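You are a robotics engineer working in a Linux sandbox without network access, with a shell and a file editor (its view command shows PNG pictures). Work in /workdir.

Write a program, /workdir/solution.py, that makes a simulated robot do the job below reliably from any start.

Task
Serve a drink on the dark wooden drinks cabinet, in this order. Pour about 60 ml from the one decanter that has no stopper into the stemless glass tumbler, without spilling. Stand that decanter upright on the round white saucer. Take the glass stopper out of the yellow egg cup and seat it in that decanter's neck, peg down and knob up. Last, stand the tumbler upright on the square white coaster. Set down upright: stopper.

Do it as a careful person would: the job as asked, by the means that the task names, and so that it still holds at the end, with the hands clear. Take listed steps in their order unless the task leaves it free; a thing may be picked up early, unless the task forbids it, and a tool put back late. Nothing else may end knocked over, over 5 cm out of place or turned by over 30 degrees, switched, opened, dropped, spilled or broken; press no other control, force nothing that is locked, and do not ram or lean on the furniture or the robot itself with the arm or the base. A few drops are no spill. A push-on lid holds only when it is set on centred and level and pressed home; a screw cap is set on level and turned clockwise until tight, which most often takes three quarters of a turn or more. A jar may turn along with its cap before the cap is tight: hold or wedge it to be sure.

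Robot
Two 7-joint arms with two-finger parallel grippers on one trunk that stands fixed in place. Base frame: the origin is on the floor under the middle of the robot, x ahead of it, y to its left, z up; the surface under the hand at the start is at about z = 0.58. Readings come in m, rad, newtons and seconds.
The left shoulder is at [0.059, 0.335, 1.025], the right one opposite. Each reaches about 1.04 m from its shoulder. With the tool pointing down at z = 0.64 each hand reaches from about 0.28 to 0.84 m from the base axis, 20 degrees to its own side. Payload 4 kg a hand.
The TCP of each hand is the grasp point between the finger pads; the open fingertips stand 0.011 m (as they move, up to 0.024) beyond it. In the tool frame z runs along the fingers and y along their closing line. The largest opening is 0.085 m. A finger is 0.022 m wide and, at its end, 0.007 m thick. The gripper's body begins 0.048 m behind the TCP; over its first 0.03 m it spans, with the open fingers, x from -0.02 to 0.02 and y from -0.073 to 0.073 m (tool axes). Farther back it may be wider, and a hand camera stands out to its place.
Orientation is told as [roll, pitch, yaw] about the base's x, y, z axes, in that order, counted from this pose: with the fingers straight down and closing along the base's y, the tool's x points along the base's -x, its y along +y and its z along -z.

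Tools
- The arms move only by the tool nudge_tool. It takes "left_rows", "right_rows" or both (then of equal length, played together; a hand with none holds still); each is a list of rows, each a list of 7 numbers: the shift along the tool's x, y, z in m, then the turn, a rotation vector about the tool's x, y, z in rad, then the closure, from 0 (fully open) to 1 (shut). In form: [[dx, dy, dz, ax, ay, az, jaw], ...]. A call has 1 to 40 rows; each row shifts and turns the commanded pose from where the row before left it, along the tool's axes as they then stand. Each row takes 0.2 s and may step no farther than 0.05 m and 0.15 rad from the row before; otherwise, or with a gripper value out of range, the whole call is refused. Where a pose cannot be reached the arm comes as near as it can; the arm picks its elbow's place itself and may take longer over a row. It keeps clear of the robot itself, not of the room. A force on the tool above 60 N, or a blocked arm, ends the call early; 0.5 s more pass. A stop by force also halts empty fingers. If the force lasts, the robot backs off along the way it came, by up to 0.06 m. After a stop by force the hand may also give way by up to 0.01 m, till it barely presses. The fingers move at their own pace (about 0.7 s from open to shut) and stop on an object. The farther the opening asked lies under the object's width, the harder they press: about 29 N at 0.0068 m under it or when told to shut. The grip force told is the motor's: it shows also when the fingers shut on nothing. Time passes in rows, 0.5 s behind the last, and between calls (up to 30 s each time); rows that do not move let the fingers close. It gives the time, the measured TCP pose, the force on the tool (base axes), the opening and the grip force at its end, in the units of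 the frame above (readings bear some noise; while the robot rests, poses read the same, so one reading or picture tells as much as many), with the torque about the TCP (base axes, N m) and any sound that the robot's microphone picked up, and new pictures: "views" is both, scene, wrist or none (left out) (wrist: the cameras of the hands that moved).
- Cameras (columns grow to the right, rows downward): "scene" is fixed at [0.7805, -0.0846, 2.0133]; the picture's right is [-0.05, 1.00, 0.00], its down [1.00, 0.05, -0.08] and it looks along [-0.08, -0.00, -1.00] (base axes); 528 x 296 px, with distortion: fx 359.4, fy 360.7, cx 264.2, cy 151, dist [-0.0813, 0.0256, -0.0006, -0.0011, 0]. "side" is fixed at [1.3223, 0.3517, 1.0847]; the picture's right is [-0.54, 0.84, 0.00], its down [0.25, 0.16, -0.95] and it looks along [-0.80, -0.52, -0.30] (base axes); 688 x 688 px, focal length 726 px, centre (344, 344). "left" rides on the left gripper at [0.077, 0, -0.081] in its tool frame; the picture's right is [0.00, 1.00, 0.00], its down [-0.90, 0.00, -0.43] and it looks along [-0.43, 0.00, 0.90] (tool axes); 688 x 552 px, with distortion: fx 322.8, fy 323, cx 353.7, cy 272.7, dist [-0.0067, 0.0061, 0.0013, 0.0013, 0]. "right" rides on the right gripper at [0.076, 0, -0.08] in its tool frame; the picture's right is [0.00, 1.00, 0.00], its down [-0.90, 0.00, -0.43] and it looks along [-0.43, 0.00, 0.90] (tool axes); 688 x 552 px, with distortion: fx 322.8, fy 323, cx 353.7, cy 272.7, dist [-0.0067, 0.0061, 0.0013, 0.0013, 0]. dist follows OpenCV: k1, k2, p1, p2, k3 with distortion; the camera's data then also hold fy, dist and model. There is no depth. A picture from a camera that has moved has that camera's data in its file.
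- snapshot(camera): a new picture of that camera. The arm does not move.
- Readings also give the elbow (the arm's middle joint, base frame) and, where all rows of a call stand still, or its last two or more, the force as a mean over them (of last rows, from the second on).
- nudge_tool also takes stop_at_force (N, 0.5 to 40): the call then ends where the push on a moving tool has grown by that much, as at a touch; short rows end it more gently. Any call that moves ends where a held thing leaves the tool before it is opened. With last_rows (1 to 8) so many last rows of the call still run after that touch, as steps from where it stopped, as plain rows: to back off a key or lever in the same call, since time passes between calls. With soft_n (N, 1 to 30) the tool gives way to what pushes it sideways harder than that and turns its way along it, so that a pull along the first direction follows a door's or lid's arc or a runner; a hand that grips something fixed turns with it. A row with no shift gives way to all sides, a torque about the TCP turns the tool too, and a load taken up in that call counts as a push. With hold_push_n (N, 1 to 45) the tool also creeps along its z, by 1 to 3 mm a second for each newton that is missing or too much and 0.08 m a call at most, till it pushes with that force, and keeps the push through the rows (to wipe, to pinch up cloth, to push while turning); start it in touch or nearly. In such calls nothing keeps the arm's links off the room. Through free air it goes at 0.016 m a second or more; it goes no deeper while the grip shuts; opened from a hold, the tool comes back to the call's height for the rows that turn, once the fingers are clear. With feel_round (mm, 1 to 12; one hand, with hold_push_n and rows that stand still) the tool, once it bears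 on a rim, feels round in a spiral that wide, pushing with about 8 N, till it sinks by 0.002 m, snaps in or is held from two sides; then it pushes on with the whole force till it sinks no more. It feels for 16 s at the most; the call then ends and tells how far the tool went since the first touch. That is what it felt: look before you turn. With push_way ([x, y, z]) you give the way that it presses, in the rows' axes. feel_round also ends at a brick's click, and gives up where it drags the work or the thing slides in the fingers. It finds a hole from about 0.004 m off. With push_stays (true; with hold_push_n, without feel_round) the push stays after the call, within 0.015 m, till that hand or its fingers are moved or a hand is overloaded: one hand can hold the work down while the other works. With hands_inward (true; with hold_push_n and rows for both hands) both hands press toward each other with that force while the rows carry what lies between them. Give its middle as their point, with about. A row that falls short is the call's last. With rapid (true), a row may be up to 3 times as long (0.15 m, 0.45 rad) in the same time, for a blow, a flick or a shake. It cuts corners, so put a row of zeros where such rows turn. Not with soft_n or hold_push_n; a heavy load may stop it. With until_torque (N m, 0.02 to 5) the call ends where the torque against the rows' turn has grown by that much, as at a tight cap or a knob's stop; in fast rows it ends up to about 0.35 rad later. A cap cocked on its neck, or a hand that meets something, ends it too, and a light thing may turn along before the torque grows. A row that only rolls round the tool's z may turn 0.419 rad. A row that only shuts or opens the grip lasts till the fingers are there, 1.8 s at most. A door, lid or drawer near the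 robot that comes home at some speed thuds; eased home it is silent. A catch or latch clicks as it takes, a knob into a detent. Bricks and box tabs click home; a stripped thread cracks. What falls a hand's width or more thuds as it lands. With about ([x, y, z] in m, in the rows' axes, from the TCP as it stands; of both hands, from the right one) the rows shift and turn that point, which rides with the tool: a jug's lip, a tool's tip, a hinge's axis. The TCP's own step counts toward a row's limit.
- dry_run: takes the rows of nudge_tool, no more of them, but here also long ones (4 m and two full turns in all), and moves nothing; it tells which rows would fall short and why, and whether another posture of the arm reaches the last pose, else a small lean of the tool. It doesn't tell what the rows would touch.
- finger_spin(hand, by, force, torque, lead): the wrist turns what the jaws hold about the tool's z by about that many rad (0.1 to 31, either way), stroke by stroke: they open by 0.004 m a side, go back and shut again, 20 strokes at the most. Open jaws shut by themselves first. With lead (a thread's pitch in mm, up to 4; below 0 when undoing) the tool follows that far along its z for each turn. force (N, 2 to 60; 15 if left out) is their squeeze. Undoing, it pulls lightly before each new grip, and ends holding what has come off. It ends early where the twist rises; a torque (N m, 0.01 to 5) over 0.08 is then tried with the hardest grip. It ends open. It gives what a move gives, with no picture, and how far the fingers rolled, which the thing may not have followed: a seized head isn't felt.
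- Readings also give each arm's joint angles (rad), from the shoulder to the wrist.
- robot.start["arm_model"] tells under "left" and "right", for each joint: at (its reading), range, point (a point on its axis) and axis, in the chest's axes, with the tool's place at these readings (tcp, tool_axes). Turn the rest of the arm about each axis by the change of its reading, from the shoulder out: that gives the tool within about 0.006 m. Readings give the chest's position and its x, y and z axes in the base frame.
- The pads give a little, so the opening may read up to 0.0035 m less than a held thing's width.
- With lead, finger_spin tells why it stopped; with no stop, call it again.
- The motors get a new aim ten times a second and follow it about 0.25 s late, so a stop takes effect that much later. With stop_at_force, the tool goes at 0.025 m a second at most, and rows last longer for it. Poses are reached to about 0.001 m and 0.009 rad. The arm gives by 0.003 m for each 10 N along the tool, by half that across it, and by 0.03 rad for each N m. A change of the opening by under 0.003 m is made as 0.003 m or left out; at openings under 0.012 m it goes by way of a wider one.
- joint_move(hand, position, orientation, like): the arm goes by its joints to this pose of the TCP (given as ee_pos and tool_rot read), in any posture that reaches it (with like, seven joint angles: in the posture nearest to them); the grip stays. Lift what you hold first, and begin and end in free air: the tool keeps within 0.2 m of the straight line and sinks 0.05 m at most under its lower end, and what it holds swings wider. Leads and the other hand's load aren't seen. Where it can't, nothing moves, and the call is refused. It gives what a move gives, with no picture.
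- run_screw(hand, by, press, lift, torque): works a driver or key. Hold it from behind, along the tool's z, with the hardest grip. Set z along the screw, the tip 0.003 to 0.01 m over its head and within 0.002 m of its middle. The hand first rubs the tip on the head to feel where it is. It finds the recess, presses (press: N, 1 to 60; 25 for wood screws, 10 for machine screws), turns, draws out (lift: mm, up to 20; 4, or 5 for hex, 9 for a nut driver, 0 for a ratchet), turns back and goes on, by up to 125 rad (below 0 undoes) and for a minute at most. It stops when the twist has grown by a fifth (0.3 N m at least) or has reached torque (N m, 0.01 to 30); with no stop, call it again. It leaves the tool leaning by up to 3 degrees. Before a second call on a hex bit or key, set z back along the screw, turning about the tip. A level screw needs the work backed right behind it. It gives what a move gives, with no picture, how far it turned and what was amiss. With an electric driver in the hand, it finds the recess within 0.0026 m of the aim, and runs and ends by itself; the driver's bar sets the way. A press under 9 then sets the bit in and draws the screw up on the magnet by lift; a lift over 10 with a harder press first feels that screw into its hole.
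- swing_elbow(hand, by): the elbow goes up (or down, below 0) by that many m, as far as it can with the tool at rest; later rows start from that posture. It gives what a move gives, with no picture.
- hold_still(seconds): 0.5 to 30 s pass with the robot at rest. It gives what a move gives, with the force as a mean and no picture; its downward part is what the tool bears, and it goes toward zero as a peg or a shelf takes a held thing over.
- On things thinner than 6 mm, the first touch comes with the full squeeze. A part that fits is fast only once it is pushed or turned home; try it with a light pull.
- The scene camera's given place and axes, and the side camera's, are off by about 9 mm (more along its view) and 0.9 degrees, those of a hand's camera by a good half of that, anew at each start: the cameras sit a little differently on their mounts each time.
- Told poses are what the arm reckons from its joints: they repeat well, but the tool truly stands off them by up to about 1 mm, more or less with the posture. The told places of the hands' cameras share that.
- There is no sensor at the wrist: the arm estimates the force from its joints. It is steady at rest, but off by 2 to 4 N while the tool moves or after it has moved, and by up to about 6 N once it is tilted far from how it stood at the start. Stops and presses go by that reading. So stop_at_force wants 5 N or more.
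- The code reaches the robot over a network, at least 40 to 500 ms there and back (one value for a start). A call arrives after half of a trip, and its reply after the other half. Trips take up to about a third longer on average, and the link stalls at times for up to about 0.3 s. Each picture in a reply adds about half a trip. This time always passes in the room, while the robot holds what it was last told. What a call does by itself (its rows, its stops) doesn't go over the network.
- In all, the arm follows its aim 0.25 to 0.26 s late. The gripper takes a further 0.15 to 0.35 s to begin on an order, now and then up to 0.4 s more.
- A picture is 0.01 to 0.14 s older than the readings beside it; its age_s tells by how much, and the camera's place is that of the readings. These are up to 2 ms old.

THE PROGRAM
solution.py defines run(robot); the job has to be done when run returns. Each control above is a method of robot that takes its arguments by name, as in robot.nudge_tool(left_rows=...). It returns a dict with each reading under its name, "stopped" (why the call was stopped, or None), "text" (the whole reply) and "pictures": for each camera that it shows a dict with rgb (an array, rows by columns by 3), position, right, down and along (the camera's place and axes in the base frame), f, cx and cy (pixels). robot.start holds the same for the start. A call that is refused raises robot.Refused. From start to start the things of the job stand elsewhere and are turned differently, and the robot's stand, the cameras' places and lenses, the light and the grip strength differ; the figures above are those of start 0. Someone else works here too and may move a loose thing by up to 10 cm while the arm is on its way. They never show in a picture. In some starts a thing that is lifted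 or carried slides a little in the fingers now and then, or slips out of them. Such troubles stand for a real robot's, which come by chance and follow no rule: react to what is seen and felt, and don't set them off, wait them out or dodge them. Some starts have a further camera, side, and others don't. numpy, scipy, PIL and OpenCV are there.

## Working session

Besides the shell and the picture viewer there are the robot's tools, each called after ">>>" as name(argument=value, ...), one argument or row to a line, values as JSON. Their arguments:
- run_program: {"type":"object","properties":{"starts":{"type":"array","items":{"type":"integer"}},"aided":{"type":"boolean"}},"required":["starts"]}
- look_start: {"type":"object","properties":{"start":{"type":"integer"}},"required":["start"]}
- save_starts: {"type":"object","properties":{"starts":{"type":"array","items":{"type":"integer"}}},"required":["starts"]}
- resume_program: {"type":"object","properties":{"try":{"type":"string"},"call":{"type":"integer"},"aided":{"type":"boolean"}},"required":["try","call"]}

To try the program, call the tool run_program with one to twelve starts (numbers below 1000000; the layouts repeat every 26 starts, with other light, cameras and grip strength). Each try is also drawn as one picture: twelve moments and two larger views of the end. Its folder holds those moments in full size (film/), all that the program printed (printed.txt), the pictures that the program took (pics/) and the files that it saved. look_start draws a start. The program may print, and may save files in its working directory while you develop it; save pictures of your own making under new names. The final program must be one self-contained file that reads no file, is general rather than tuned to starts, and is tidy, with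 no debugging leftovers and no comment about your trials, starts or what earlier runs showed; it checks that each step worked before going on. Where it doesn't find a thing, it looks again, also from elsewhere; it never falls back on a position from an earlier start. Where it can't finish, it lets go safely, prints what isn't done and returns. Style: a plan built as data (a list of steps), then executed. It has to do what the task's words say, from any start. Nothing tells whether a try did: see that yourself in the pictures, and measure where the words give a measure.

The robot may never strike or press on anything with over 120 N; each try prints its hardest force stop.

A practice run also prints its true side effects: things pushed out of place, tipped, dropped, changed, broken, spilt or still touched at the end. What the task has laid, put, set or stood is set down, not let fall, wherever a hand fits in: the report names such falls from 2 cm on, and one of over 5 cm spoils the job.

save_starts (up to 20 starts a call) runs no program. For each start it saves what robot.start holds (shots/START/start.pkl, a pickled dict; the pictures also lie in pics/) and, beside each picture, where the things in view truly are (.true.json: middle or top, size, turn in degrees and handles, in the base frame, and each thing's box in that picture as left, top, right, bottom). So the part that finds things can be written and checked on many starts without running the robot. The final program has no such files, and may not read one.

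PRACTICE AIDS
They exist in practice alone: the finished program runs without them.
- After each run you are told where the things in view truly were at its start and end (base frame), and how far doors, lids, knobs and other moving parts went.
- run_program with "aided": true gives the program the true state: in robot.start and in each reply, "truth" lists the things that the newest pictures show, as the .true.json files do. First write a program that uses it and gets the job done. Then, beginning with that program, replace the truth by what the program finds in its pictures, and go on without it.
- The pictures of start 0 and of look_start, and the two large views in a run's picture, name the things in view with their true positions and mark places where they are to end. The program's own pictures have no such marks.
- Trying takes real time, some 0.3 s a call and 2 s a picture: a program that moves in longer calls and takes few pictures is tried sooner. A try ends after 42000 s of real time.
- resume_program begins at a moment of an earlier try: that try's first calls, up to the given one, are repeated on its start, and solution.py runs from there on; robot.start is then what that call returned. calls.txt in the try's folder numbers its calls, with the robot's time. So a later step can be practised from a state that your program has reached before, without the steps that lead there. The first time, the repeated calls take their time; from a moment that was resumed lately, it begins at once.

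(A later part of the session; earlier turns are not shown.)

```bash
cd /workdir && cat src/c_things.py
```

```text
# ------------------------------------------------------------------------------------ the things

# profile: (height, radius) from the foot up. bulk: (radius, top) of cylinders that enclose it.
# clear: how well its outline matches at least where it is in plain sight.
Shape = namedtuple("Shape", "name profile bulk outline clear")
# How a thing is taken: the height of the grasp over its foot, how far the TCP stays short of its
# axis, the dips of the fingers, their opening before and on it, and the weight to reckon with.
Grasp = namedtuple("Grasp", "height short dips opening width weight")
# What a thing is made to bear, and how high that stands with its foot over the bearer's foot.
Seat = namedtuple("Seat", "rider height")
KNOB = (0.05, 0.0185)               # height and radius of a stopper's knob
PEG = 0.025                         # length of its peg
BOWL = ((0.012, 0.0333), (0.092, 0.0372))       # height and radius of the tumbler's inside, at its floor and rim


def decanter_shape(height, stoppered):
    body = [(z * (height - 0.05) / 0.151, r) for z, r in (
        (0, 0.052), (0.082, 0.052), (0.105, 0.044), (0.125, 0.033), (0.151, 0.0155))]
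    profile = (*body, (height - 0.014, 0.0155), (height, 0.0215))
    outline = Round([((0.008, 0.052), *profile[1:])], [(0.002, 0.048, 150), (height - 0.001, 0.021, 360)],
                    ball=(height - PEG + KNOB[0], KNOB[1], 280) if stoppered else None)
    bulk = ((0.053, 0.10), (0.04, 0.135), (0.025, height + 0.045) if stoppered else (0.022, height))
    return Shape("stoppered decanter" if stoppered else "decanter", profile, bulk, outline, 0.2)


DECANTER = decanter_shape(0.201, stoppered=False)
# Its neck shows as edges, as a flare that is dark at both sides, and as a dark band under the front of the lip.
NECK = (Round([((0.151, 0.016), (0.187, 0.016), (0.199, 0.022))], [(0.1985, 0.0215, 360)], step=0.004),
        Round([((0.188, 0.0165), (0.198, 0.0215))], colour="dark", step=0.002),
        Round(rings=[(0.199, 0.021, 130)], colour="light", step=0.003))
TUMBLER = Shape("tumbler", ((0, 0.0355), (0.092, 0.04)), ((0.04, 0.092),),
                Round([((0.002, 0.0355), (0.092, 0.04))], [(0.001, 0.0355, 160), (0.092, 0.039, 360)]), 0.22)
STOPPER = Shape("stopper", ((0, 0.011), (PEG, 0.011), (PEG, 0.024), (0.03, 0.024), KNOB, (0.069, 0.005)),
                ((0.024, 0.032), (0.018, 0.069)), Round(rings=[(0.027, 0.024, 260)], ball=(*KNOB, 360), step=0.004), 0.25)
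EGG_CUP = Shape("egg cup", ((0, 0.022), (0.062, 0.025)), ((0.025, 0.062),),
                Round([((0.003, 0.0205), (0.017, 0.01), (0.032, 0.021), (0.045, 0.0245), (0.06, 0.025))],
                      [(0.003, 0.0205, 170), (0.045, 0.0235, 100)], colour="yellow", step=0.004), 0.15)
SAUCER = Shape("saucer", ((0, 0.035), (0.017, 0.066)), ((0.066, 0.017),),
               Round(rings=[(0.0135, 0.0664, 360)], colour="white", step=0.008), 0.3)
COASTER = Shape("coaster", ((0, 0.045), (0.008, 0.045)), ((0.06, 0.008),), Slab((0.0443, 0.0443), 0.0075, "white"), 0.3)
GLASS = Shape("stemmed glass", ((0, 0.026), (0.11, 0.026)), ((0.027, 0.11),),
              Round([((0.065, 0.021), (0.11, 0.025))], [(0.002, 0.026, 360), (0.11, 0.025, 360)]), 0.22)

GRASPS = {"decanter": Grasp(0.173, 0.0, (0, 7), 0.075, 0.032, 12.6),
          "stopper": Grasp(0.051, 0.006, (30, 50, 70, 88), 0.065, 0.039, 1.0),
          "tumbler": Grasp(0.069, 0.003, (12, 25, 40), OPENING, 0.077, 3.0)}
SEATS = {"saucer": Seat("decanter", 0.008), "coaster": Seat("tumbler", 0.008),
         "egg cup": Seat("stopper", 0.037), "decanter": Seat("stopper", 0.176)}


@dataclass(eq=False)
class Thing:
    shape: Shape
    foot: np.ndarray

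    @property
    def name(self):
        return self.shape.name

    @property
    def height(self):
        return self.shape.profile[-1][0]

    @property
    def seat(self):
        return self.foot + SEATS[self.name].height * UP

    def slices(self):
        """Convex bodies that make it up, as points about its foot."""
        rings = [ring(radius, z, 12) for z, radius in self.shape.profile]
        return [np.vstack(pair) for pair in zip(rings, rings[1:])]


class Room:
    """What does not move, as blocks in the cabinet's frame: u toward the wall, v to the left."""

    def __init__(self, middle, heading):
        self.middle, self.heading = at_height(middle, 0.0), heading
        self.axes = np.array([level(heading), level(heading + 90), UP])
        self.blocks = [self.block(*b) for b in (
            ((0, 0), 0, CABINET, 0.0, TOP),                     # the cabinet
            ((0.708, 0), 0, (0.5, 3.0), 0.0, 3.0),              # the wall
            ((0.665, 0), 0, (0.5, 3.0), 0.98, 3.0),             # the picture on it
            ((-0.883, 0.711), 26.6, (0.45, 0.45), 0.0, 0.90))]  # the armchair
        self.blocks.append((np.array([0.035, 0, 0.38]), np.eye(3), np.array([0.14, 0.485, 0.38])))  # the robot's beam
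        self.posts = [(-0.05, 0.0, 0.06, 2.0), (0.059, 0.335, 0.06, 1.0), (0.059, -0.335, 0.06, 1.0)]

    def block(self, middle, heading, half, bottom, top):
        heading += self.heading
        return (self.place(*middle, (top + bottom) / 2), np.array([level(heading), level(heading + 90), UP]),
                np.array([*half, (top - bottom) / 2]))

    def place(self, u, v, z=TOP):
        return self.middle + np.array([u, v, z]) @ self.axes

    def inside(self, places):
        """How far places lie inside the edges of the cabinet's top."""
        return (CABINET - np.abs((places - self.middle) @ self.axes[:2].T)).min(axis=-1)

    def spots(self, step, margin):
        us, vs = (np.linspace(margin - h, h - margin, round(2 * (h - margin) / step) + 1) for h in CABINET)
        return np.array([self.place(u, v) for u in us for v in vs])

    def distance(self, points, things, cabinet=True):
        """Distance from points to the nearest piece of the room or of these things."""
        points = points.astype(np.float32)
        x, y, z = np.moveaxis(points, -1, 0).copy()
        nearest = np.full(x.shape, np.inf, np.float32)
        for middle, axes, half in self.blocks[0 if cabinet else 1:]:
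            sides = [np.abs(float(a) * x + float(b) * y + float(c) * z - float(middle @ (a, b, c))) - float(h)
                     for (a, b, c), h in zip(axes, half)]
            nearest = np.minimum(nearest, outside(*sides))
        for cx, cy, radius, top in self.posts + [(*t.foot[:2], r, t.foot[2] + h) for t in things for r, h in t.shape.bulk]:
            across = np.sqrt((x - float(cx)) ** 2 + (y - float(cy)) ** 2)
            nearest = np.minimum(nearest, outside(across - radius, z - float(top)))
        return nearest


def outside(*sides):
    """Signed distance to a body, from the signed distances to its faces."""
    deepest = sides[0]
    for side in sides[1:]:
        deepest = np.maximum(deepest, side)
    return np.sqrt(sum(np.maximum(side, 0) ** 2 for side in sides)) + np.minimum(deepest, 0)
```

```bash
cd /workdir && cat src/d_arm.py src/e_plan.py
```

```text
# ------------------------------------------------------------------------------------ the arms

# Balls that cover the hand: x, y, z in the tool frame, the radius, and how far y follows the jaw.
HAND_BALLS = np.array(
    [(0, 0, z, 0.047, 0) for z in (-0.26, -0.215, -0.17, -0.125)]
    + [(0, 0, -0.085, 0.038, 0), (0.086, 0, -0.098, 0.027, 0), (-0.046, 0, -0.103, 0.026, 0)]
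    + [(x, side * y, z, r, side * follows) for side in (-1, 1) for x, y, z, r, follows in (
        (0.055, 0.026, -0.158, 0.027, 0), (0, 0.040, -0.066, 0.024, 0.25), (0, 0.014, -0.036, 0.016, 0.9),
        (0, 0.003, -0.012, 0.012, 1), (0, 0.003, 0.008, 0.012, 1))])
# Balls that cover the links: from which joint to which, how far along, and the radius.
LINK_BALLS = [(1, 3, t, 0.055) for t in (0.4, 0.6, 0.8)] + [(1, 3, 1.0, 0.066)] + [
    (3, 5, t, 0.05) for t in (0.25, 0.5, 0.75)] + [(3, 5, 1.0, 0.056)]
# Masses of the links and the hand (kg), placed the same way; 7 stands for the TCP.
LINK_MASSES = [(1, 3, 0.51, 2.33), (3, 5, 0.50, 1.61), (5, 7, 0.45, 2.18)]
SHOULDER_TORQUE = 34.8              # N m that the shoulder lifts with, reckoned by these masses


class Arm:
    """Kinematics of one arm, for many postures at a time (the first axis of every array)."""

    def __init__(self, model, chest):
        self.rest = np.array(model["at"])
        self.low, self.high = np.array(model["range"]).T
        self.points = np.vstack([model["point"], model["tcp"]]) + chest
        self.axes = unit(np.array(model["axis"]))
        self.tool = np.array(model["tool_axes"]).T
        self.skews = [np.cross(np.eye(3), axis) for axis in self.axes]
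        points, axes, tool = self.forward(np.zeros((1, 7)))
        self.upright_tool = tool[0]
        self.senses = np.sign(axes[0].sum(axis=1))
        self.shoulder = at_height(points[0, 0], points[0, 1, 2])
        self.lengths = np.diff(points[0, 1::2, 2])

    def forward(self, q):
        """Joint points with the TCP last, joint axes, and the tool's axes."""
        axes_now = np.tile(np.eye(3), (len(q), 1, 1))
        points, axes = [np.tile(self.points[0], (len(q), 1))], []
        for i, skew in enumerate(self.skews):
            a = (q[:, i] - self.rest[i])[:, None, None]
            axes.append(axes_now @ self.axes[i])
            axes_now = axes_now @ (np.eye(3) + np.sin(a) * skew + (1 - np.cos(a)) * (skew @ skew))
            points.append(points[-1] + axes_now @ (self.points[i + 1] - self.points[i]))
        return np.stack(points, 1), np.stack(axes, 1), axes_now @ self.tool

    def pose(self, q):
        points, _, tool = self.forward(np.array([q]))
        return points[0, 7], tool[0]

    def elbow_circle(self, wrist):
        """The way to the wrist, and up and left across it."""
        along = unit(wrist - self.shoulder)
        up = unit(UP - along * along[:, 2:])
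        return along, up, np.cross(up, along)

    def swivel(self, q):
        """How far the elbow stands round from its highest place, to the left above zero."""
        points = self.forward(q)[0]
        _, up, left = self.elbow_circle(points[:, 5])
        elbow = points[:, 3] - self.shoulder
        return np.degrees(np.arctan2(dot(elbow, left), dot(elbow, up)))

    def approach(self, q, position, axes, rounds=2):
        """The least joint motion to a pose, as the robot makes it; also what is left of the way."""
        for _ in range(rounds):
            points, joints, tool = self.forward(q)
            error = np.hstack([position - points[:, 7], 0.5 * np.cross(tool, axes, axis=1).sum(axis=2)])
            moves = np.concatenate([np.cross(joints, points[:, 7:] - points[:, :7]), joints], axis=2)
            square = np.swapaxes(moves, 1, 2) @ moves + 1e-5 * np.eye(6)
            q = q + (moves @ np.linalg.solve(square, error[:, :, None]))[:, :, 0]
        return q, np.abs(error).max(axis=1)

    def posture(self, position, axes, swivel, flipped):
        """Joint angles for poses, swivels and either turn of the wrist, and whether they reach."""
        upper, fore, hand = self.lengths
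        wrist = position - hand * axes[:, :, 2]
        span = np.linalg.norm(wrist - self.shoulder, axis=1, keepdims=True)
        along, up, left = self.elbow_circle(wrist)
        ahead = np.clip((span ** 2 + upper ** 2 - fore ** 2) / (2 * span), -upper, upper - 1e-4)
        s = np.radians(swivel)[:, None]
        elbow = ahead * along + np.sqrt(upper ** 2 - ahead ** 2) * (np.cos(s) * up + np.sin(s) * left)
        frame, angles = np.tile(np.eye(3), (len(position), 1, 1)), []
        for link in (elbow, wrist - self.shoulder - elbow, axes[:, :, 2]):
            x, y, z = (unit(link)[:, None] @ frame)[:, 0].T
            pair = np.column_stack([np.arctan2(y, x), np.arctan2(np.hypot(x, y), z)])
            if len(angles) == 4:
                flip = (np.cos(pair[:, 0]) < 0) != flipped
                pair[flip] = pair[flip] * [1, -1] - np.sign(pair[flip]) * [np.pi, 0]
            frame = frame @ Rotation.from_euler("ZY", pair).as_matrix()
            angles += list(pair.T)
        rest = np.swapaxes(frame, 1, 2) @ axes @ self.upright_tool.T
        q = np.column_stack(angles + [np.arctan2(rest[:, 1, 0], rest[:, 0, 0])]) * self.senses
        q, error = self.approach(q, position, axes, rounds=4)
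        return q, (error < 0.002) & (span[:, 0] < upper + fore)

    def range_left(self, q):
        """Radians to the nearest end of a joint's range; a straight elbow counts as one."""
        return np.minimum(np.minimum(q - self.low, self.high - q).min(axis=1), q[:, 3] - 0.2)

    @staticmethod
    def balls(points, tool, opening):
        """Middles and radii of the balls that cover arm and hand."""
        links = np.stack([points[:, a] + t * (points[:, b] - points[:, a]) for a, b, t, _ in LINK_BALLS], 1)
        hand = HAND_BALLS[:, :3] + np.outer(HAND_BALLS[:, 4], [0, opening / 2, 0])
        middles = np.concatenate([links, points[:, 7:] + hand @ np.swapaxes(tool, 1, 2)], axis=1)
        return middles, np.concatenate([[ball[3] for ball in LINK_BALLS], HAND_BALLS[:, 3]])

    @staticmethod
    def shoulder_torque(points, joints, weight, weight_at):
        moment = weight * (weight_at - points[:, 1])
        for a, b, t, mass in LINK_MASSES:
            moment = moment + 9.81 * mass * (points[:, a] + t * (points[:, b] - points[:, a]) - points[:, 1])
        return np.abs(dot(np.cross(moment, UP), joints[:, 1]))




# ------------------------------------------------------------------------------------ planning

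Leg = namedtuple("Leg", "name position axes q")
LIP_RADIUS = 0.0215
SAG = 0.15                          # share of its tilt by which a decanter may hang back in the grip
# The lip's height over the tumbler's rim at each tilt of the hand.
POUR_PATH = ((0, 0.245), (30, 0.235), (55, 0.165), (75, 0.058), (86, 0.029), (94, 0.026), (114, 0.026))
EASE, CARRY_HEIGHTS = 0.015, (0.035, 0.13)
LEVERS = np.array([0.8, 0.8, 0.5, 0.55, 0.3, 0.3, 0.12])      # about how far a radian of each joint moves the hand
TRAVEL_PRICE = 0.3
CAMERA_AT, CAMERA_LEAN = np.array([0.0765, 0.0, -0.081]), 0.444
CLOSE_LOOK = dict(dips=(15, 27, 39), distances=(0.24, 0.31, 0.4, 0.52))
LEVEL_LOOK = dict(dips=(18, 24, 30), distances=(0.28, 0.34, 0.42))


def camera_place(position, axes):
    return position + axes @ CAMERA_AT


def yawed(axes, degrees):
    return Rotation.from_euler("z", np.radians(degrees)[:, None]).as_matrix() @ axes


def apply(axes, vectors):
    return (axes @ vectors[..., None])[..., 0]


def spans(points, others):
    return np.sqrt(np.abs(dot(points, points)[..., None] - 2 * points @ others.T + dot(others, others)))


def righted(axes, up):
    """The nearest tool axes at which what is held, with this axis in the tool frame, is upright."""
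    return swing_onto(apply(axes, up), UP) @ axes


def pouring_pose(upright, foot, up, rim, side, tilt):
    """Tool poses that hold the lip over a tumbler's rim, rolled to one side from upright ones."""
    ahead = unit(upright[..., 2] * [1, 1, 0])
    mouth = np.cross(UP, ahead) * side
    lip = apply(upright, foot + DECANTER.profile[-1][0] * up) + LIP_RADIUS * mouth
    roll = Rotation.from_rotvec(np.cross(UP, mouth) * np.radians(tilt)).as_matrix()
    over = rim + np.interp(tilt, *np.transpose(POUR_PATH)) * UP - 0.018 * mouth - 0.009 * ahead
    return over - apply(roll, lip), roll @ upright


@dataclass
class Ways:
    """Motions of one arm that are tried side by side; the first axis of each array counts them."""
    q: np.ndarray
    position: np.ndarray
    axes: np.ndarray
    foot: np.ndarray                # of the thing in the hand, in the tool frame
    up: np.ndarray                  # its axis, in the tool frame
    cost: np.ndarray
    choice: np.ndarray              # what the last stage chose
    legs: tuple = ()

    def __len__(self):
        return len(self.cost)

    def __getitem__(self, index):
        arrays = (self.q, self.position, self.axes, self.foot, self.up, self.cost, self.choice)
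        legs = tuple(Leg(leg.name, *(a[index] for a in leg[1:])) for leg in self.legs)
        return Ways(*(a[index] for a in arrays), legs)

    def branch(self, *choices):
        """Each way once for each combination of the choices."""
        grid = np.array(list(product(*choices)), float).reshape(-1, len(choices))
        ways = self[np.repeat(np.arange(len(self)), len(grid))]
        return replace(ways, choice=np.tile(grid, (len(self), 1)))

    def best(self, count):
        """The cheapest ways of each kind of grasp in turn, none of them much like another."""
        order = np.argsort(self.cost)
        kinds = np.column_stack([np.round(self.up * 20), np.round(self.q / 0.2)])[order]
        firsts = np.sort(np.unique(kinds, axis=0, return_index=True)[1])
        grasps = kinds[firsts, :3] @ (1, 50, 2500)
        alike = grasps[:, None] == np.unique(grasps)
        return self[order[firsts[np.argsort(np.cumsum(alike, axis=0)[alike], kind="stable")[:count]]]]

    def leg(self, name):
        return next(leg for leg in self.legs if leg.name == name)


@dataclass
class Planner:
    """Tries motions of one arm among the things and the other arm, and prices what gets through."""
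    arm: Arm
    room: Room
    things: list
    other_arm: tuple                # middles and radii of balls
    limit: float                    # of the strain
    opening: float
    held: Thing = None

    def holding(self, thing):
        return replace(self, things=[t for t in self.things if t is not thing], opening=GRASPS[thing.name].width, held=thing)

    def load_points(self, ways, position, axes):
        """Points on the held thing, and where its weight acts."""
        up = apply(axes, ways.up)
        hanging = unit(up + SAG * (UP - up * up[:, 2:]))
        foot = position + apply(axes, ways.foot) + dot(ways.foot, ways.up)[:, None] * (hanging - up)
        across = unit(np.cross(hanging, axes[:, :, 1] + axes[:, :, 2]))
        frame = np.stack([across, np.cross(hanging, across), hanging], axis=1)
        heights, radii = np.transpose(self.held.shape.profile)
        rings = np.vstack([ring(np.interp(z, heights, radii), z, 9) for z in heights[-1] * np.array([0, 0.21, 0.42, 1])])
        return foot[:, None] + rings @ frame, foot + 0.25 * heights[-1] * hanging

    def strain(self, q, ways=None, near=()):
        """How close postures come to a collision, a joint's end and the torque limit: 1 is too close."""
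        points, joints, tool = self.arm.forward(q)
        middles, radii = self.arm.balls(points, tool, self.opening)
        things = [t for t in self.things if t not in near]
        gap = (self.room.distance(middles, things) - radii).min(axis=1)
        torque = np.zeros(len(q))
        if self.held:
            load, middle = self.load_points(ways, points[:, 7], tool)
            gap = np.minimum(gap, self.room.distance(load, things, cabinet=not near).min(axis=1))
            torque = self.arm.shoulder_torque(points, joints, GRASPS[self.held.name].weight, middle)
            middles, radii = np.concatenate([middles, load[:, ::4]], 1), np.concatenate([radii, np.full(9, 0.03)])
        for some in np.array_split(np.flatnonzero(gap > -0.01), 1 + len(q) * len(self.other_arm[1]) // 20000):
            between = spans(middles[some], self.other_arm[0]) - self.other_arm[1]
            gap[some] = np.minimum(gap[some], (between.min(axis=2) - radii).min(axis=1) - 0.03)
        return np.column_stack([(0.04 - gap) / 0.036, (0.5 - self.arm.range_left(q)) / 0.37,
                                (torque - SHOULDER_TORQUE + 4) / 4]).clip(0)

    def follow(self, ways, name, position, axes, near=(), borne=False):
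        """The ways that get on to these poses in a straight line.

        Near are things that the hand comes close to by design; borne means that the cabinet bears the load.
        """
        if not len(ways):
            return ways
        spin, shift = turn_between(ways.axes, axes), position - ways.position
        steps = 1 + int(max(np.linalg.norm(shift, axis=1).max() / 0.04, np.linalg.norm(spin, axis=1).max() / 0.14))
        limit = np.maximum(self.limit, self.strain(ways.q, ways, near) * [1, 1, 0] + 0.02)
        alive, q, worst = np.arange(len(ways)), ways.q.copy(), np.zeros((len(ways), 3))
        for t in np.arange(1, steps + 1) / steps:
            some = replace(ways, legs=())[alive]
            q[alive], error = self.arm.approach(q[alive], some.position + t * shift[alive],
                                                some.axes @ Rotation.from_rotvec(t * spin[alive]).as_matrix())
            worst[alive] = np.maximum(worst[alive], self.strain(q[alive], some, near) * [1, 1, not borne])
            alive = alive[(error < 0.012) & (worst[alive] <= limit[alive]).all(axis=1)]
            if not len(alive):
                break
        cost = ways.cost + np.sum(worst ** 2, axis=1) + 0.06 * np.abs(q - ways.q).sum(axis=1)
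        return replace(ways, q=q, position=position, axes=axes, cost=cost,
                       legs=ways.legs + (Leg(name, position, axes, q),))[alive]

    def postures(self, name, position, axes, swivels, **fields):
        """Ways that begin at these poses, with the elbow at any of the swivels."""
        blank = np.zeros((len(position), 3))
        ways = Ways(**{"q": np.zeros((len(blank), 7)), "position": position, "axes": axes, "foot": blank,
                       "up": blank, "cost": blank[:, 0], "choice": blank, **fields}).branch(swivels, (0, 1))
        q, reached = self.arm.posture(ways.position, ways.axes, ways.choice[:, 0], ways.choice[:, 1] > 0)
        cost = ways.cost + 0.3 * (ways.choice[:, 0] / 90) ** 2 + 0.03 * np.abs(q[:, 4]) + 0.03 * np.abs(q[:, 6])
        ways = replace(ways, q=q, cost=cost, legs=(Leg(name, ways.position, ways.axes, q),))[reached]
        ways = ways[self.arm.range_left(ways.q) > 0.13]
        strain = self.strain(ways.q)
        return replace(ways, cost=ways.cost + np.sum(strain ** 2, axis=1))[(strain <= self.limit).all(axis=1)]

    def grasp(self, thing, bearer=None):
        """Legs 'before' and 'grasp'."""
        grasp, outward = GRASPS[thing.name], bearing(thing.foot - self.arm.shoulder)
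        axes = np.array([facing(outward + a, dip) for a in range(-60, 61, 6) for dip in grasp.dips])
        up = axes[:, 2]
        foot = [0, 0, grasp.short] - grasp.height * up
        before = thing.foot - apply(axes, foot) - 0.10 * axes[:, :, 2]
        empty = replace(self, opening=grasp.opening)
        ways = empty.postures("before", before, axes, range(-135, 136, 15), foot=foot, up=up)
        return empty.follow(ways, "grasp", ways.position + 0.10 * ways.axes[:, :, 2], ways.axes, near=(thing, bearer))

    def lift(self, ways, bearer=None):
        """Legs 'draw' and 'lift'. A load too far out for the shoulder is drawn nearer just over the top."""
        heavy = GRASPS[self.held.name].weight > 10 and bearer is None
        ways = ways.branch((0, 0.03, 0.06, 0.09) if heavy else (0,), (-25, 0, 25) if heavy else (0,), CARRY_HEIGHTS)
        ways = ways[(ways.choice[:, 0] > 0) | (ways.choice[:, 1] == 0)]
        ways.cost = ways.cost + 12 * ways.choice[:, 0]
        ways = self.follow(ways, "draw", ways.position + EASE * UP, ways.axes, near=(bearer,), borne=True)
        inward = apply(yawed(np.eye(3), ways.choice[:, 1]), unit((self.arm.shoulder - ways.position) * [1, 1, 0]))
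        ways = self.follow(ways, "draw", ways.position + ways.choice[:, :1] * inward, ways.axes, near=(bearer,), borne=True)
        return self.follow(ways, "lift", ways.position + (ways.choice[:, 2:] - EASE) * UP, ways.axes, near=(bearer,))

    def turned(self, ways, places, angles):
        """Upright tool axes that look past places by these angles, seen from the shoulder."""
        axes = righted(ways.axes, ways.up)
        outward, ahead = places - self.arm.shoulder, -axes[:, :, 1]
        now = np.degrees(np.arctan2(ahead[:, 1], ahead[:, 0])) - 90
        return yawed(axes, np.degrees(np.arctan2(outward[..., 1], outward[..., 0])) + angles - now)

    def pour(self, ways, tumbler):
        """Legs 'rise', 'over', 'tilt' and 'pour'; the ways end upright over the tumbler again."""
        rim = tumbler.foot + tumbler.height * UP
        ways = ways.branch(range(-75, 76, 15), (-1, 1))
        upright = self.turned(ways, rim, ways.choice[:, 0])
        height = pouring_pose(upright, ways.foot, ways.up, rim, ways.choice[:, 1:], 0)[0][:, 2:]
        ways = self.follow(ways, "rise", ways.position * [1, 1, 0] + height * UP, ways.axes)
        for tilt, _ in POUR_PATH:
            if not len(ways):
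                return ways
            upright = ways.leg("over").axes if tilt else self.turned(ways, rim, ways.choice[:, 0])
            position, axes = pouring_pose(upright, ways.foot, ways.up, rim, ways.choice[:, 1:], tilt)
            ways = self.follow(ways, "pour" if tilt > 80 else "tilt" if tilt else "over", position, axes,
                               near=(tumbler,) if tilt > 80 else ())
        over = ways.leg("over")
        return replace(ways, q=over.q, position=over.position, axes=over.axes)

    def set_down(self, ways, feet, bearer=None, prices=0.0):
        """Legs 'carry', 'above', 'down' and 'away', to one of the places for the held thing's foot."""
        ways = ways.branch(range(len(feet)), range(-60, 61, 10 if len(feet) == 1 else 20), CARRY_HEIGHTS)
        ways.cost = ways.cost + np.broadcast_to(prices, len(feet))[ways.choice[:, 0].astype(int)] + 2 * ways.choice[:, 2]
        ways = ways[np.isfinite(ways.cost)]

        def goal(some, rise):
            places = feet[some.choice[:, 0].astype(int)]
            axes = self.turned(some, places, some.choice[:, 1])
            return places - apply(axes, some.foot) + rise * UP, axes

        if len(ways):
            height = np.maximum(goal(ways, ways.choice[:, 2:])[0][:, 2:], ways.position[:, 2:])
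            ways = self.follow(ways, "carry", ways.position * [1, 1, 0] + height * UP, ways.axes)
        if len(ways):
            ways = self.follow(ways, "above", *goal(ways, ways.choice[:, 2:]))
        if len(ways):
            ways = self.follow(ways, "down", *goal(ways, 0.0), near=(bearer,))
        empty = replace(self, opening=GRASPS[self.held.name].opening, held=None)
        return empty.follow(ways, "away", ways.position - 0.10 * ways.axes[:, :, 2], ways.axes, near=(bearer,))

    def swept(self, ways, *names):
        """Balls along these legs of the first of the ways."""
        corners = np.array([leg.q[0] for leg in ways.legs if leg.name in names])
        q = np.vstack([corners[:1]] + [np.linspace(a, b, 2 + int(np.abs(b - a).max() / 0.15))[1:]
                                       for a, b in zip(corners, corners[1:])])
        return self.body(q, ways[np.zeros(len(q), int)])

    def body(self, q, ways=None):
        """Balls that cover the arm and its load in all these postures."""
        points, _, tool = self.arm.forward(q)
        middles, radii = self.arm.balls(points, tool, self.opening)
        if self.held:
            load = self.load_points(ways, points[:, 7], tool)[0].reshape(len(q), 4, -1, 3)
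            middles = np.concatenate([middles, load.mean(axis=2)], axis=1)
            radii = np.concatenate([radii, np.linalg.norm(load[0, :, 0] - load[0].mean(axis=1), axis=1)])
        balls = np.column_stack([middles.reshape(-1, 3), np.tile(radii, len(q))])
        balls = balls[np.unique(np.round(balls / [0.03, 0.03, 0.03, 0.01]), axis=0, return_index=True)[1]]
        return balls[:, :3], balls[:, 3]

    def views(self, target, subjects, hiders=None, dips=(28, 40, 52), distances=(0.3, 0.38, 0.48, 0.6), rolls=(0, 90, -90, 180)):
        """Ways with one leg, 'view': the hand's camera looks at the target past whatever may hide it."""
        outward = bearing(target - self.arm.shoulder)
        cameras = [(facing(outward + a, dip), far) for a, dip, far in product(range(-120, 121, 15), dips, distances)]
        eyes = np.array([target - far * axes[:, 2] for axes, far in cameras])
        sight = eyes[:, None] + np.linspace(0.1, 0.9, 17)[:, None] * (target - eyes)[:, None]
        middles, radii = self.other_arm if hiders is None else hiders
        past = np.minimum(self.room.distance(sight, [t for t in self.things if t not in subjects], cabinet=False),
                          (spans(sight, middles) - radii).min(axis=2)).min(axis=1)
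        poses = [(eye, axes @ turn([0, 0, roll]) @ turn([0, CAMERA_LEAN, 0]),
                  30 * max(0.04 - gap, 0) + 4 * (far - distances[0]) + 0.1 * abs(roll))
                 for (axes, far), eye, gap in zip(cameras, eyes, past) if gap > 0.01 for roll in np.radians(rolls)]
        eyes, axes, cost = (np.array([pose[i] for pose in poses]).reshape(-1, *size) for i, size in enumerate(((3,), (3, 3), ())))
        return self.postures("view", eyes - axes @ CAMERA_AT, axes, range(-90, 91, 30), cost=cost)

    def transit(self, start, ways, chance):
        """Postures with free straight lines between them, from start to the beginning of a way, and that way; if any."""
        ends = np.vstack([start, ways.legs[0].q])
        least = (ways.cost + TRAVEL_PRICE * spans(ends[1:] * LEVERS, ends[:1] * LEVERS)[:, 0]).min()
        for count in (0, 400, 1500):
            between = start + chance.uniform(0, 1, (count, 1)) * (ends[chance.integers(1, len(ends), count)] - start)
            between += chance.uniform(0.1, 1, (count, 1)) * chance.normal(size=(count, 7))
            nodes = np.vstack([ends, between[(self.strain(between) < 0.5).all(axis=1)]])
            lengths = spans(nodes * LEVERS, nodes * LEVERS)
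            linked = lengths <= np.sort(lengths, axis=1)[:, min(6, len(nodes) - 1), None]
            linked[0], linked[np.arange(len(nodes)), 1 + lengths[:, 1:len(ends)].argmin(axis=1)] = True, True
            a, b = np.nonzero(np.triu(linked | linked.T, 1))
            strain = self.strain(nodes)
            limit, worst = np.maximum(0.75, np.maximum(strain[a], strain[b]) + 0.02), np.zeros(len(a))
            for t in sorted(np.arange(1, 64) / 64, key=lambda t: t.as_integer_ratio()[1]):
                due = np.flatnonzero((worst < np.inf) & (lengths[a, b] > 0.015 * t.as_integer_ratio()[1]))
                strain = self.strain(nodes[a[due]] + t * (nodes[b[due]] - nodes[a[due]]))
                worst[due] = np.where((strain <= limit[due]).all(axis=1), np.maximum(worst[due], strain[:, 0]), np.inf)
            graph = np.full(lengths.shape, np.inf)
            graph[a, b] = TRAVEL_PRICE * lengths[a, b] + 0.3 * worst ** 2 + 0.05
            costs, before = dijkstra(graph, directed=False, indices=0, return_predecessors=True)
            costs = costs[1:len(ends)] + ways.cost
            if costs.min() < (np.inf if count else least + 0.6):
                route = [1 + np.argmin(costs)]
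                while route[0]:
                    route.insert(0, before[route[0]])
                return nodes[route], ways[[route[-1] - 1]]
        return None, None
```

```bash
cd /workdir && cat src/f_hands.py src/g_eyes.py
```

```text
# ------------------------------------------------------------------------------------ the controls

ROW_TIME = 0.2


class Hands:
    """The robot's controls, in the base frame, and its newest readings."""

    def __init__(self, robot):
        self.robot, self.readings = robot, dict(robot.start)
        self.arms = {hand: Arm(robot.start["arm_model"][hand], np.array(robot.start["chest position"])) for hand in HANDS}
        self.closure = dict.fromkeys(HANDS, 0.0)

    def call(self, control, **arguments):
        try:
            reply = getattr(self.robot, control)(**arguments)
        except self.robot.Refused as refusal:
            raise Refusal(f"{control} was refused: {refusal}") from None
        self.readings.update(reply)
        return reply

    @property
    def time(self):
        return self.readings["t"]

    def joints(self, hand):
        return np.array(self.readings[hand + "_joint angles"])

    def pose(self, hand):
        return np.array(self.readings[hand + "_ee_pos"]), axes_of(self.readings[hand + "_tool_rot"])

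    def width(self, hand):
        return self.readings[hand + "_gripper_width"]

    def wait(self, seconds):
        self.call("hold_still", seconds=seconds)

    def grip(self, hand, opening):
        self.closure[hand] = float(np.clip(1 - opening / OPENING, 0, 1))
        self.call("nudge_tool", **{hand + "_rows": [[0.0] * 6 + [self.closure[hand]]]})

    def trace(self, hand, poses, **options):
        """One row to each of the poses. Tells why the robot stopped early, if it did."""
        (position, axes), rows = self.pose(hand), []
        for next_position, next_axes in poses:
            rows.append([*map(float, (next_position - position) @ axes), *map(float, turn_between(axes, next_axes)),
                         self.closure[hand]])
            position, axes = next_position, next_axes
        return self.call("nudge_tool", **{hand + "_rows": rows}, **options)["stopped"]

    def line(self, hand, position, axes, speed):
        """Poses on a straight line from where the tool is, with a soft start and end."""
        start, start_axes = self.pose(hand)
        spin = turn_between(start_axes, axes)
        count = 1 + int(max(np.linalg.norm(position - start), 0.25 * np.linalg.norm(spin)) / (speed * ROW_TIME))
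        shares = (1 - np.cos(np.linspace(0, np.pi, min(count, 39) + 2)[1:])) / 2
        return [(start + t * (position - start), start_axes @ turn(t * spin)) for t in shares]

    def glide(self, hand, position, axes, speed=0.08, slack=0.02):
        """Move the tool straight to a pose."""
        stopped = self.trace(hand, self.line(hand, position, axes, speed))
        if stopped or np.linalg.norm(self.pose(hand)[0] - position) > slack:
            raise Trouble(f"the {hand} hand did not get there: {stopped or 'it fell short'}")

    def touch(self, hand, position, axes, force, speed=0.02):
        """Move the tool straight toward a pose, and tell whether it met something on the way."""
        return bool(self.trace(hand, self.line(hand, position, axes, speed), stop_at_force=force))

    def swing(self, hand, route):
        """Take the empty hand through these postures, in pieces so short that it keeps to the line."""
        for start, end in zip(route, route[1:]):
            for q in np.linspace(start, end, 1 + int(np.ceil(np.abs((end - start) * LEVERS).max() / 0.6 - 0.005)))[1:]:
                position, axes = self.arms[hand].pose(q)
                reply = self.call("joint_move", hand=hand, position=position.tolist(),
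                                  orientation=angles_of(axes).tolist(), like=q.tolist())
                meant, reached = self.arms[hand].forward(np.array([q, self.joints(hand)]))[0]
                if reply["stopped"] or np.abs(reached - meant).max() > 0.035:
                    raise Trouble(f"the {hand} arm did not get there: {reply['stopped'] or 'it took another posture'}")

    def picture(self, camera):
        picture = self.call("snapshot", camera=camera)["pictures"][camera]
        return dict(picture, camera=camera)


# ------------------------------------------------------------------------------------ finding things

CABINET_TOP = Slab(CABINET, 0.0, "wood", step=0.03)
# Edges of the open fingers' pads in the tool frame, each from one corner to another.
PAD_EDGES = np.array([[(x0, side * y0, z0), (x1, side * y1, z1)] for side in (-1, 1) for x0, y0, z0, x1, y1, z1 in (
    (0.011, 0.0433, -0.0255, 0.011, 0.0433, 0.009), (0.011, 0.0485, -0.0255, 0.011, 0.0485, 0.009),
    (0.011, 0.0433, -0.0255, 0.011, 0.0485, -0.0255), (0.011, 0.0433, 0.009, 0.011, 0.0485, 0.009),
    (0.011, 0.0425, 0.009, -0.011, 0.0425, 0.009), (-0.011, 0.0425, -0.015, -0.011, 0.0425, 0.009))])


def pads(position, axes, eye):
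    """The outline of the open fingers' pads, for each of these places of the tool."""
    start, end = np.moveaxis(PAD_EDGES @ axes.T, 1, 0)[:, :, None]
    points = position[:, None] + (start + Round.shares(10)[:, None] * (end - start)).reshape(-1, 3)
    return points, np.cross(np.repeat(end - start, 10, axis=1).reshape(-1, 3), eye - points), np.ones(points.shape[:2], bool)


pads.colour = None
BALL = np.vstack([ring(np.cos(a), np.sin(a), 10) for a in np.linspace(-1.2, 1.2, 5)])


def gripper_parts(width):
    """Corners of the convex parts of a gripper, in the tool frame."""
    y = width / 2
    tip = np.sqrt(0.057 ** 2 - (y - 0.005) ** 2) - 0.032
    sections = ((0.0115, ((y - 0.001, tip), (y + 0.008, tip), (y + 0.013, tip - 0.04), (y - 0.001, tip - 0.04))),
                (0.0195, ((y + 0.002, tip - 0.04), (y + 0.014, tip - 0.045), (0.02, -0.08), (0.006, -0.075))),
                (0.0135, ((y + 0.014, tip - 0.035), (y + 0.026, tip - 0.04), (0.07, -0.08), (0.05, -0.085))),
                (0.02, ((0, -0.054), (0.025, -0.054), (0.04, -0.085), (0, -0.085))))
    return [np.array([(x, side * y, z) for x in (-half, half) for y, z in corners])
            for half, corners in sections for side in (-1, 1)]


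def on_top(values, z=TOP):
    return np.column_stack([values[:, :2], np.full(len(values), z)])


class Eyes:
    """Finds the things in pictures, and learns how each camera really sits on its mount."""

    def __init__(self, hands):
        self.hands, self.room = hands, None
        self.mounts = {camera: np.zeros(6) for camera in (*HANDS, "scene")}

    def look(self, camera):
        """A new view, with what the arms hide in it."""
        picture, hiders = self.hands.picture(camera), []
        for hand in HANDS:
            position, axes = self.hands.pose(hand)
            hiders += [position + part @ axes.T for part in gripper_parts(self.hands.width(hand))]
            if hand != camera:
                points, _, tool = self.hands.arms[hand].forward(self.hands.joints(hand)[None])
                middles, radii = Arm.balls(points, tool, 0.0)
                hiders += [middle + radius * BALL for middle, radius in zip(middles[0], radii) if radius > 0.025]
        if camera in HANDS:
            picture["position"] = camera_place(*self.hands.pose(camera))
        view = View(picture, self.mounts, hiders)
        view.tool = self.hands.pose(camera) if camera in HANDS and self.hands.width(camera) > OPENING - 0.001 else None
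        return view

    def place(self, shape, views, about, reach, others=()):
        """The best match of an upright thing beside others, within reach of a place and at its height: score and foot."""
        outline = shape.outline

        def score(values, coarse):
            feet = on_top(values, about[2])
            axis = np.column_stack([np.cos(values[:, 2]), np.sin(values[:, 2])]) if values.shape[1] > 2 else UP
            fit = np.full(len(feet), -1.0)
            gaps = [np.hypot(*(feet - t.foot)[:, :2].T) - 0.75 * (t.shape.bulk[0][0] + shape.bulk[0][0]) for t in others]
            some = np.flatnonzero(np.min([self.room.inside(feet) + 0.02] + gaps, axis=0) > 0)
            if len(some):
                fit[some] = match(outline, feet[some], axis if axis is UP else axis[some], views, coarse)[0]
            return fit

        turned = isinstance(outline, Slab)
        step = min(0.01 if outline.colour else 0.006, reach / 2)
        count = round(reach / step)
        fit, best = search(score, [*about[:2], *[0] * turned], (step, step, 0.22)[:2 + turned], (count, count, 3)[:2 + turned],
                           rivals=1 + min(count // 4, 4))
        return fit, at_height(best, about[2])

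    def find_cabinet(self, views):
        """Find the cabinet's top: anywhere at first, later near where it was found before."""
        def score(values, coarse):
            return match(CABINET_TOP, on_top(values), np.column_stack([np.cos(values[:, 2]), np.sin(values[:, 2])]),
                         views, coarse)[0]

        if self.room:
            fit, best = search(score, [*self.room.middle[:2], np.radians(self.room.heading)], (0.015, 0.015, 0.025), (4, 4, 2), 0.001)
        else:
            fit, best = search(score, (0.7, 0, 0), (0.05, 0.05, 0.09), (8, 14, 18), 0.002, rivals=4)
        if fit < 0.15:
            raise Trouble("the cabinet is not to be seen")
        heading = np.degrees(best[2])
        self.room = Room(best[:2], heading if level(heading)[:2] @ best[:2] > 0 else heading + 180)
        return self.room

    def calibrate(self, views, things, reach):
        """Fit the cameras' mounts, and the things' places, to where each view shows them and the hand's own pads."""
        marks = []                  # view, number of the thing, points about it, and their pixels
        for view in views:
            for number, thing in enumerate(things):
                fit, foot = self.place(thing.shape, [view], thing.foot, reach * (2 if view.camera == "scene" else 1))
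                if fit > thing.shape.clear * (1.6 if thing.shape.outline.colour == "white" else 1):
                    middle = (0.5 * thing.height + foot[2] - TOP) * UP[None]
                    marks.append((view, number, middle, view.project(at_height(foot, TOP) + middle)[0]))
            if view.tool:
                (position, axes), bare = view.tool, view.hidden_by(())
                fit, seen_at = search(lambda places, coarse: match(pads, places, axes, [bare], coarse)[0],
                                      position, [0.004] * 3, 5, 0.0001, rivals=3)
                corners = PAD_EDGES[:, 0].reshape(2, -1, 3).mean(axis=1) @ axes.T
                if fit > 0.25:
                    marks.append((view, len(things), position + corners, view.project(seen_at + corners)[0]))
        cameras = list(self.mounts)

        def misses(values):
            mounts, feet = values[:6 * len(cameras)].reshape(-1, 6), on_top(values[6 * len(cameras):].reshape(-1, 2))
            feet = np.vstack([feet, np.zeros(3)])
            return np.concatenate([((view.project(feet[number] + points, mounts[cameras.index(view.camera)])[0] - pixels)
                                    / (1.5 if number == len(things) else 0.5)).ravel() for view, number, points, pixels in marks]
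                                  + [(mounts / np.repeat([0.015, 0.012], 3)).ravel(), (values - start) / 0.1])

        start = np.concatenate([*self.mounts.values(), *(thing.foot[:2] for thing in things)])
        values = least_squares(misses, start, loss="soft_l1", x_scale=0.001).x
        self.mounts.update(zip(cameras, values[:6 * len(cameras)].reshape(-1, 6)))
        for thing, foot in zip(things, on_top(values[6 * len(cameras):].reshape(-1, 2))):
            thing.foot = at_height(foot, thing.foot[2])
        for view in views:
            view.mask()

    def find_decanter(self, views, others):
        """The clearest decanter beside the others, of whatever height: its match, how well a knob matches on it, itself."""
        _, about = self.place(decanter_shape(0.19, False), views, self.room.place(0, 0), CABINET[1] + 0.05, others)
        fit, foot, height = max(((*self.place(decanter_shape(height, False), views, about, 0.006), height)
                                 for height in np.arange(0.171, 0.225, 0.005)), key=lambda found: found[0])
        knobs = foot + (height - PEG + np.linspace(-0.004, 0.006, 6))[:, None] * UP
        knob = match(Round(ball=(*KNOB, 200), step=0.004), knobs, UP, views, 0.002)[0].max()
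        return fit, knob, Thing(decanter_shape(height, True), foot)

    def find_all(self, views):
        """Everything on the cabinet, from views that cover its top."""
        def find(shape, least, bearer=None):
            fit, foot = (self.place(shape, views, bearer.seat, 0.012) if bearer else
                         self.place(shape, views, self.room.place(0, 0), CABINET[1] + 0.05, things))
            if fit < least:
                raise Trouble(f"the {shape.name} is not to be seen")
            things.append(Thing(shape, foot))

        things, openness = [], {}
        for shape in (EGG_CUP, SAUCER, COASTER):
            find(shape, 0.5 * shape.clear)
        self.calibrate(views, things, 0.03)
        self.find_cabinet(views)
        while len(openness) < 6:
            fit, knob, thing = self.find_decanter(views, things)
            if fit < thing.shape.clear:
                break
            things.append(thing)
            openness[thing] = self.place(DECANTER, views, thing.foot, 0.006)[0] - knob
        best, second = sorted([0, 0, *openness.values()], reverse=True)[:2]
        if best < second + 0.07:
            raise Trouble("it does not show which decanter has no stopper")
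        max(openness, key=openness.get).shape = DECANTER
        find(STOPPER, STOPPER.clear, bearer=things[0])
        find(TUMBLER, TUMBLER.clear)
        with suppress(Trouble):
            for _ in range(8):
                find(GLASS, GLASS.clear)
        self.calibrate(views, things[1:], 0.008)
        things[0].foot = at_height(next(t for t in things if t.shape is STOPPER).foot, TOP)
        return things

    @staticmethod
    def under_neck(views, foot, reach):
        """The place under the lip of the open decanter, which may lean; foot is where it matches as if upright."""
        def score(values, coarse):
            lips = on_top(values, foot[2] + 0.2)
            up = unit(lips - foot - 0.07 * UP)
            return sum(match(part, lips - 0.2 * up, up, views, coarse)[0] for part in NECK)

        return at_height(search(score, foot[:2], (0.003, 0.003), round(reach / 0.003), rivals=3)[1], foot[2])

    def see_in_hand(self, hold, views):
        """Correct how a held thing sits between the pads, where it may have slid or swung."""
        position, axes = self.hands.pose(hold.hand)
        closing = np.array([0.0, 1.0, 0.0])

        def seats(values):
            swing = Rotation.from_rotvec(values[:, 2:] * closing)
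            return swing.apply(hold.foot + values[:, :2] @ [hold.up, np.cross(closing, hold.up)]), swing.apply(hold.up)

        def score(values, coarse):
            foot, up = seats(values)
            fit = match(hold.thing.shape.outline, position + foot @ axes.T, up @ axes.T, views, coarse)[0]
            return fit - 0.01 * np.linalg.norm(values / (0.008, 0.004, 0.08), axis=1)

        fit, best = search(score, np.zeros(3), (0.003, 0.003, 0.025), (6, 6, 9), rivals=3)
        hold.foot, hold.up = (a[0] for a in seats(best[None]))
        return fit


class Gauge:
    """Reads the tumbler from a camera at rest, by how it has changed since it held so many millilitres.

    The drink darkens a band of the near wall. Its surface, above that band, darkens or glints.
    """

    HEIGHTS = np.arange(0.0, 0.09, 0.0005)
    DEPTHS = np.arange(0.0, 0.05, 0.0003)

    def __init__(self, tumbler, view, ml):
        self.foot, self.ml, self.floors = tumbler.foot, ml, []
        self.before, self.outline = self.brightness(view), self.outline_in(view)
        angles = bearing(view.eye - self.foot) + np.degrees(np.arcsin(np.linspace(-0.9, 0.9, 31)))
        z = self.HEIGHTS[:, None, None]
        outward = np.interp(z, *np.transpose(BOWL)) * [level(angle) for angle in angles]
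        self.wall = self.foot + z * UP + outward
        ray = self.wall - view.eye
        self.enters = self.wall[..., 2] - self.foot[2]          # heights at which the lines of sight cross the walls
        self.leaves = self.enters - 2 * ray[..., 2] * dot(outward, ray) / dot(ray, ray * [1, 1, 0])
        self.seen = view.at(view.depth, self.wall)[1]
        if ml > 5:
            self.seen &= self.volume(self.leaves - BOWL[0][0]) > ml

    @staticmethod
    def volume(depth):
        return 1e6 * np.pi * np.interp(BOWL[0][0] + depth / 2, *np.transpose(BOWL)) ** 2 * depth

    def outline_in(self, view):
        return match(TUMBLER.outline, self.foot[None], UP, [view], 0.003)[0][0]

    def in_place(self, view):
        return self.outline_in(view) > 0.5 * self.outline - 0.02

    @staticmethod
    def brightness(view):
        return cv2.GaussianBlur(view.rgb[..., 0].astype(np.float32), (0, 0), 0.8) + 2

    def floor(self, darker, seen):
        """The height at which the darkening begins, by this and all earlier readings."""
        rows = (darker * seen).sum(axis=1) / (seen.sum(axis=1) + 3)
        steps = np.convolve(rows, np.repeat([1, -1], 6) / 6, "same") * (np.abs(self.HEIGHTS - BOWL[0][0]) < 0.007)
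        if steps.max() > 0.08:
            self.floors.append(self.HEIGHTS[steps.argmax()] - 0.0003)
        return np.median(self.floors or [BOWL[0][0]])

    def read(self, view):
        """The millilitres in the tumbler."""
        ratio = self.brightness(view) / self.before
        darker, seen = view.at(1 - ratio / np.median(ratio[::4, ::4]), self.wall)
        darker, seen = darker.clip(-0.45, 0.45), seen & self.seen
        floor = self.floor(darker, seen)
        seen &= self.enters > floor
        levels = floor + self.DEPTHS[:, None]
        band = self.enters[seen] < levels
        surface = ~band & (self.leaves[seen] < levels)
        explained = 0.0
        for part, change, least in ((band, darker[seen], 0.25), (surface, np.abs(darker[seen]), 0.05)):
            total, count = part @ change, part.sum(axis=1)
            mean = np.maximum(total / (count + 20), least)
            explained = explained + mean * (2 * total - mean * count)
        return max(self.ml, float(self.volume(self.DEPTHS[np.argmax(explained)])))
```

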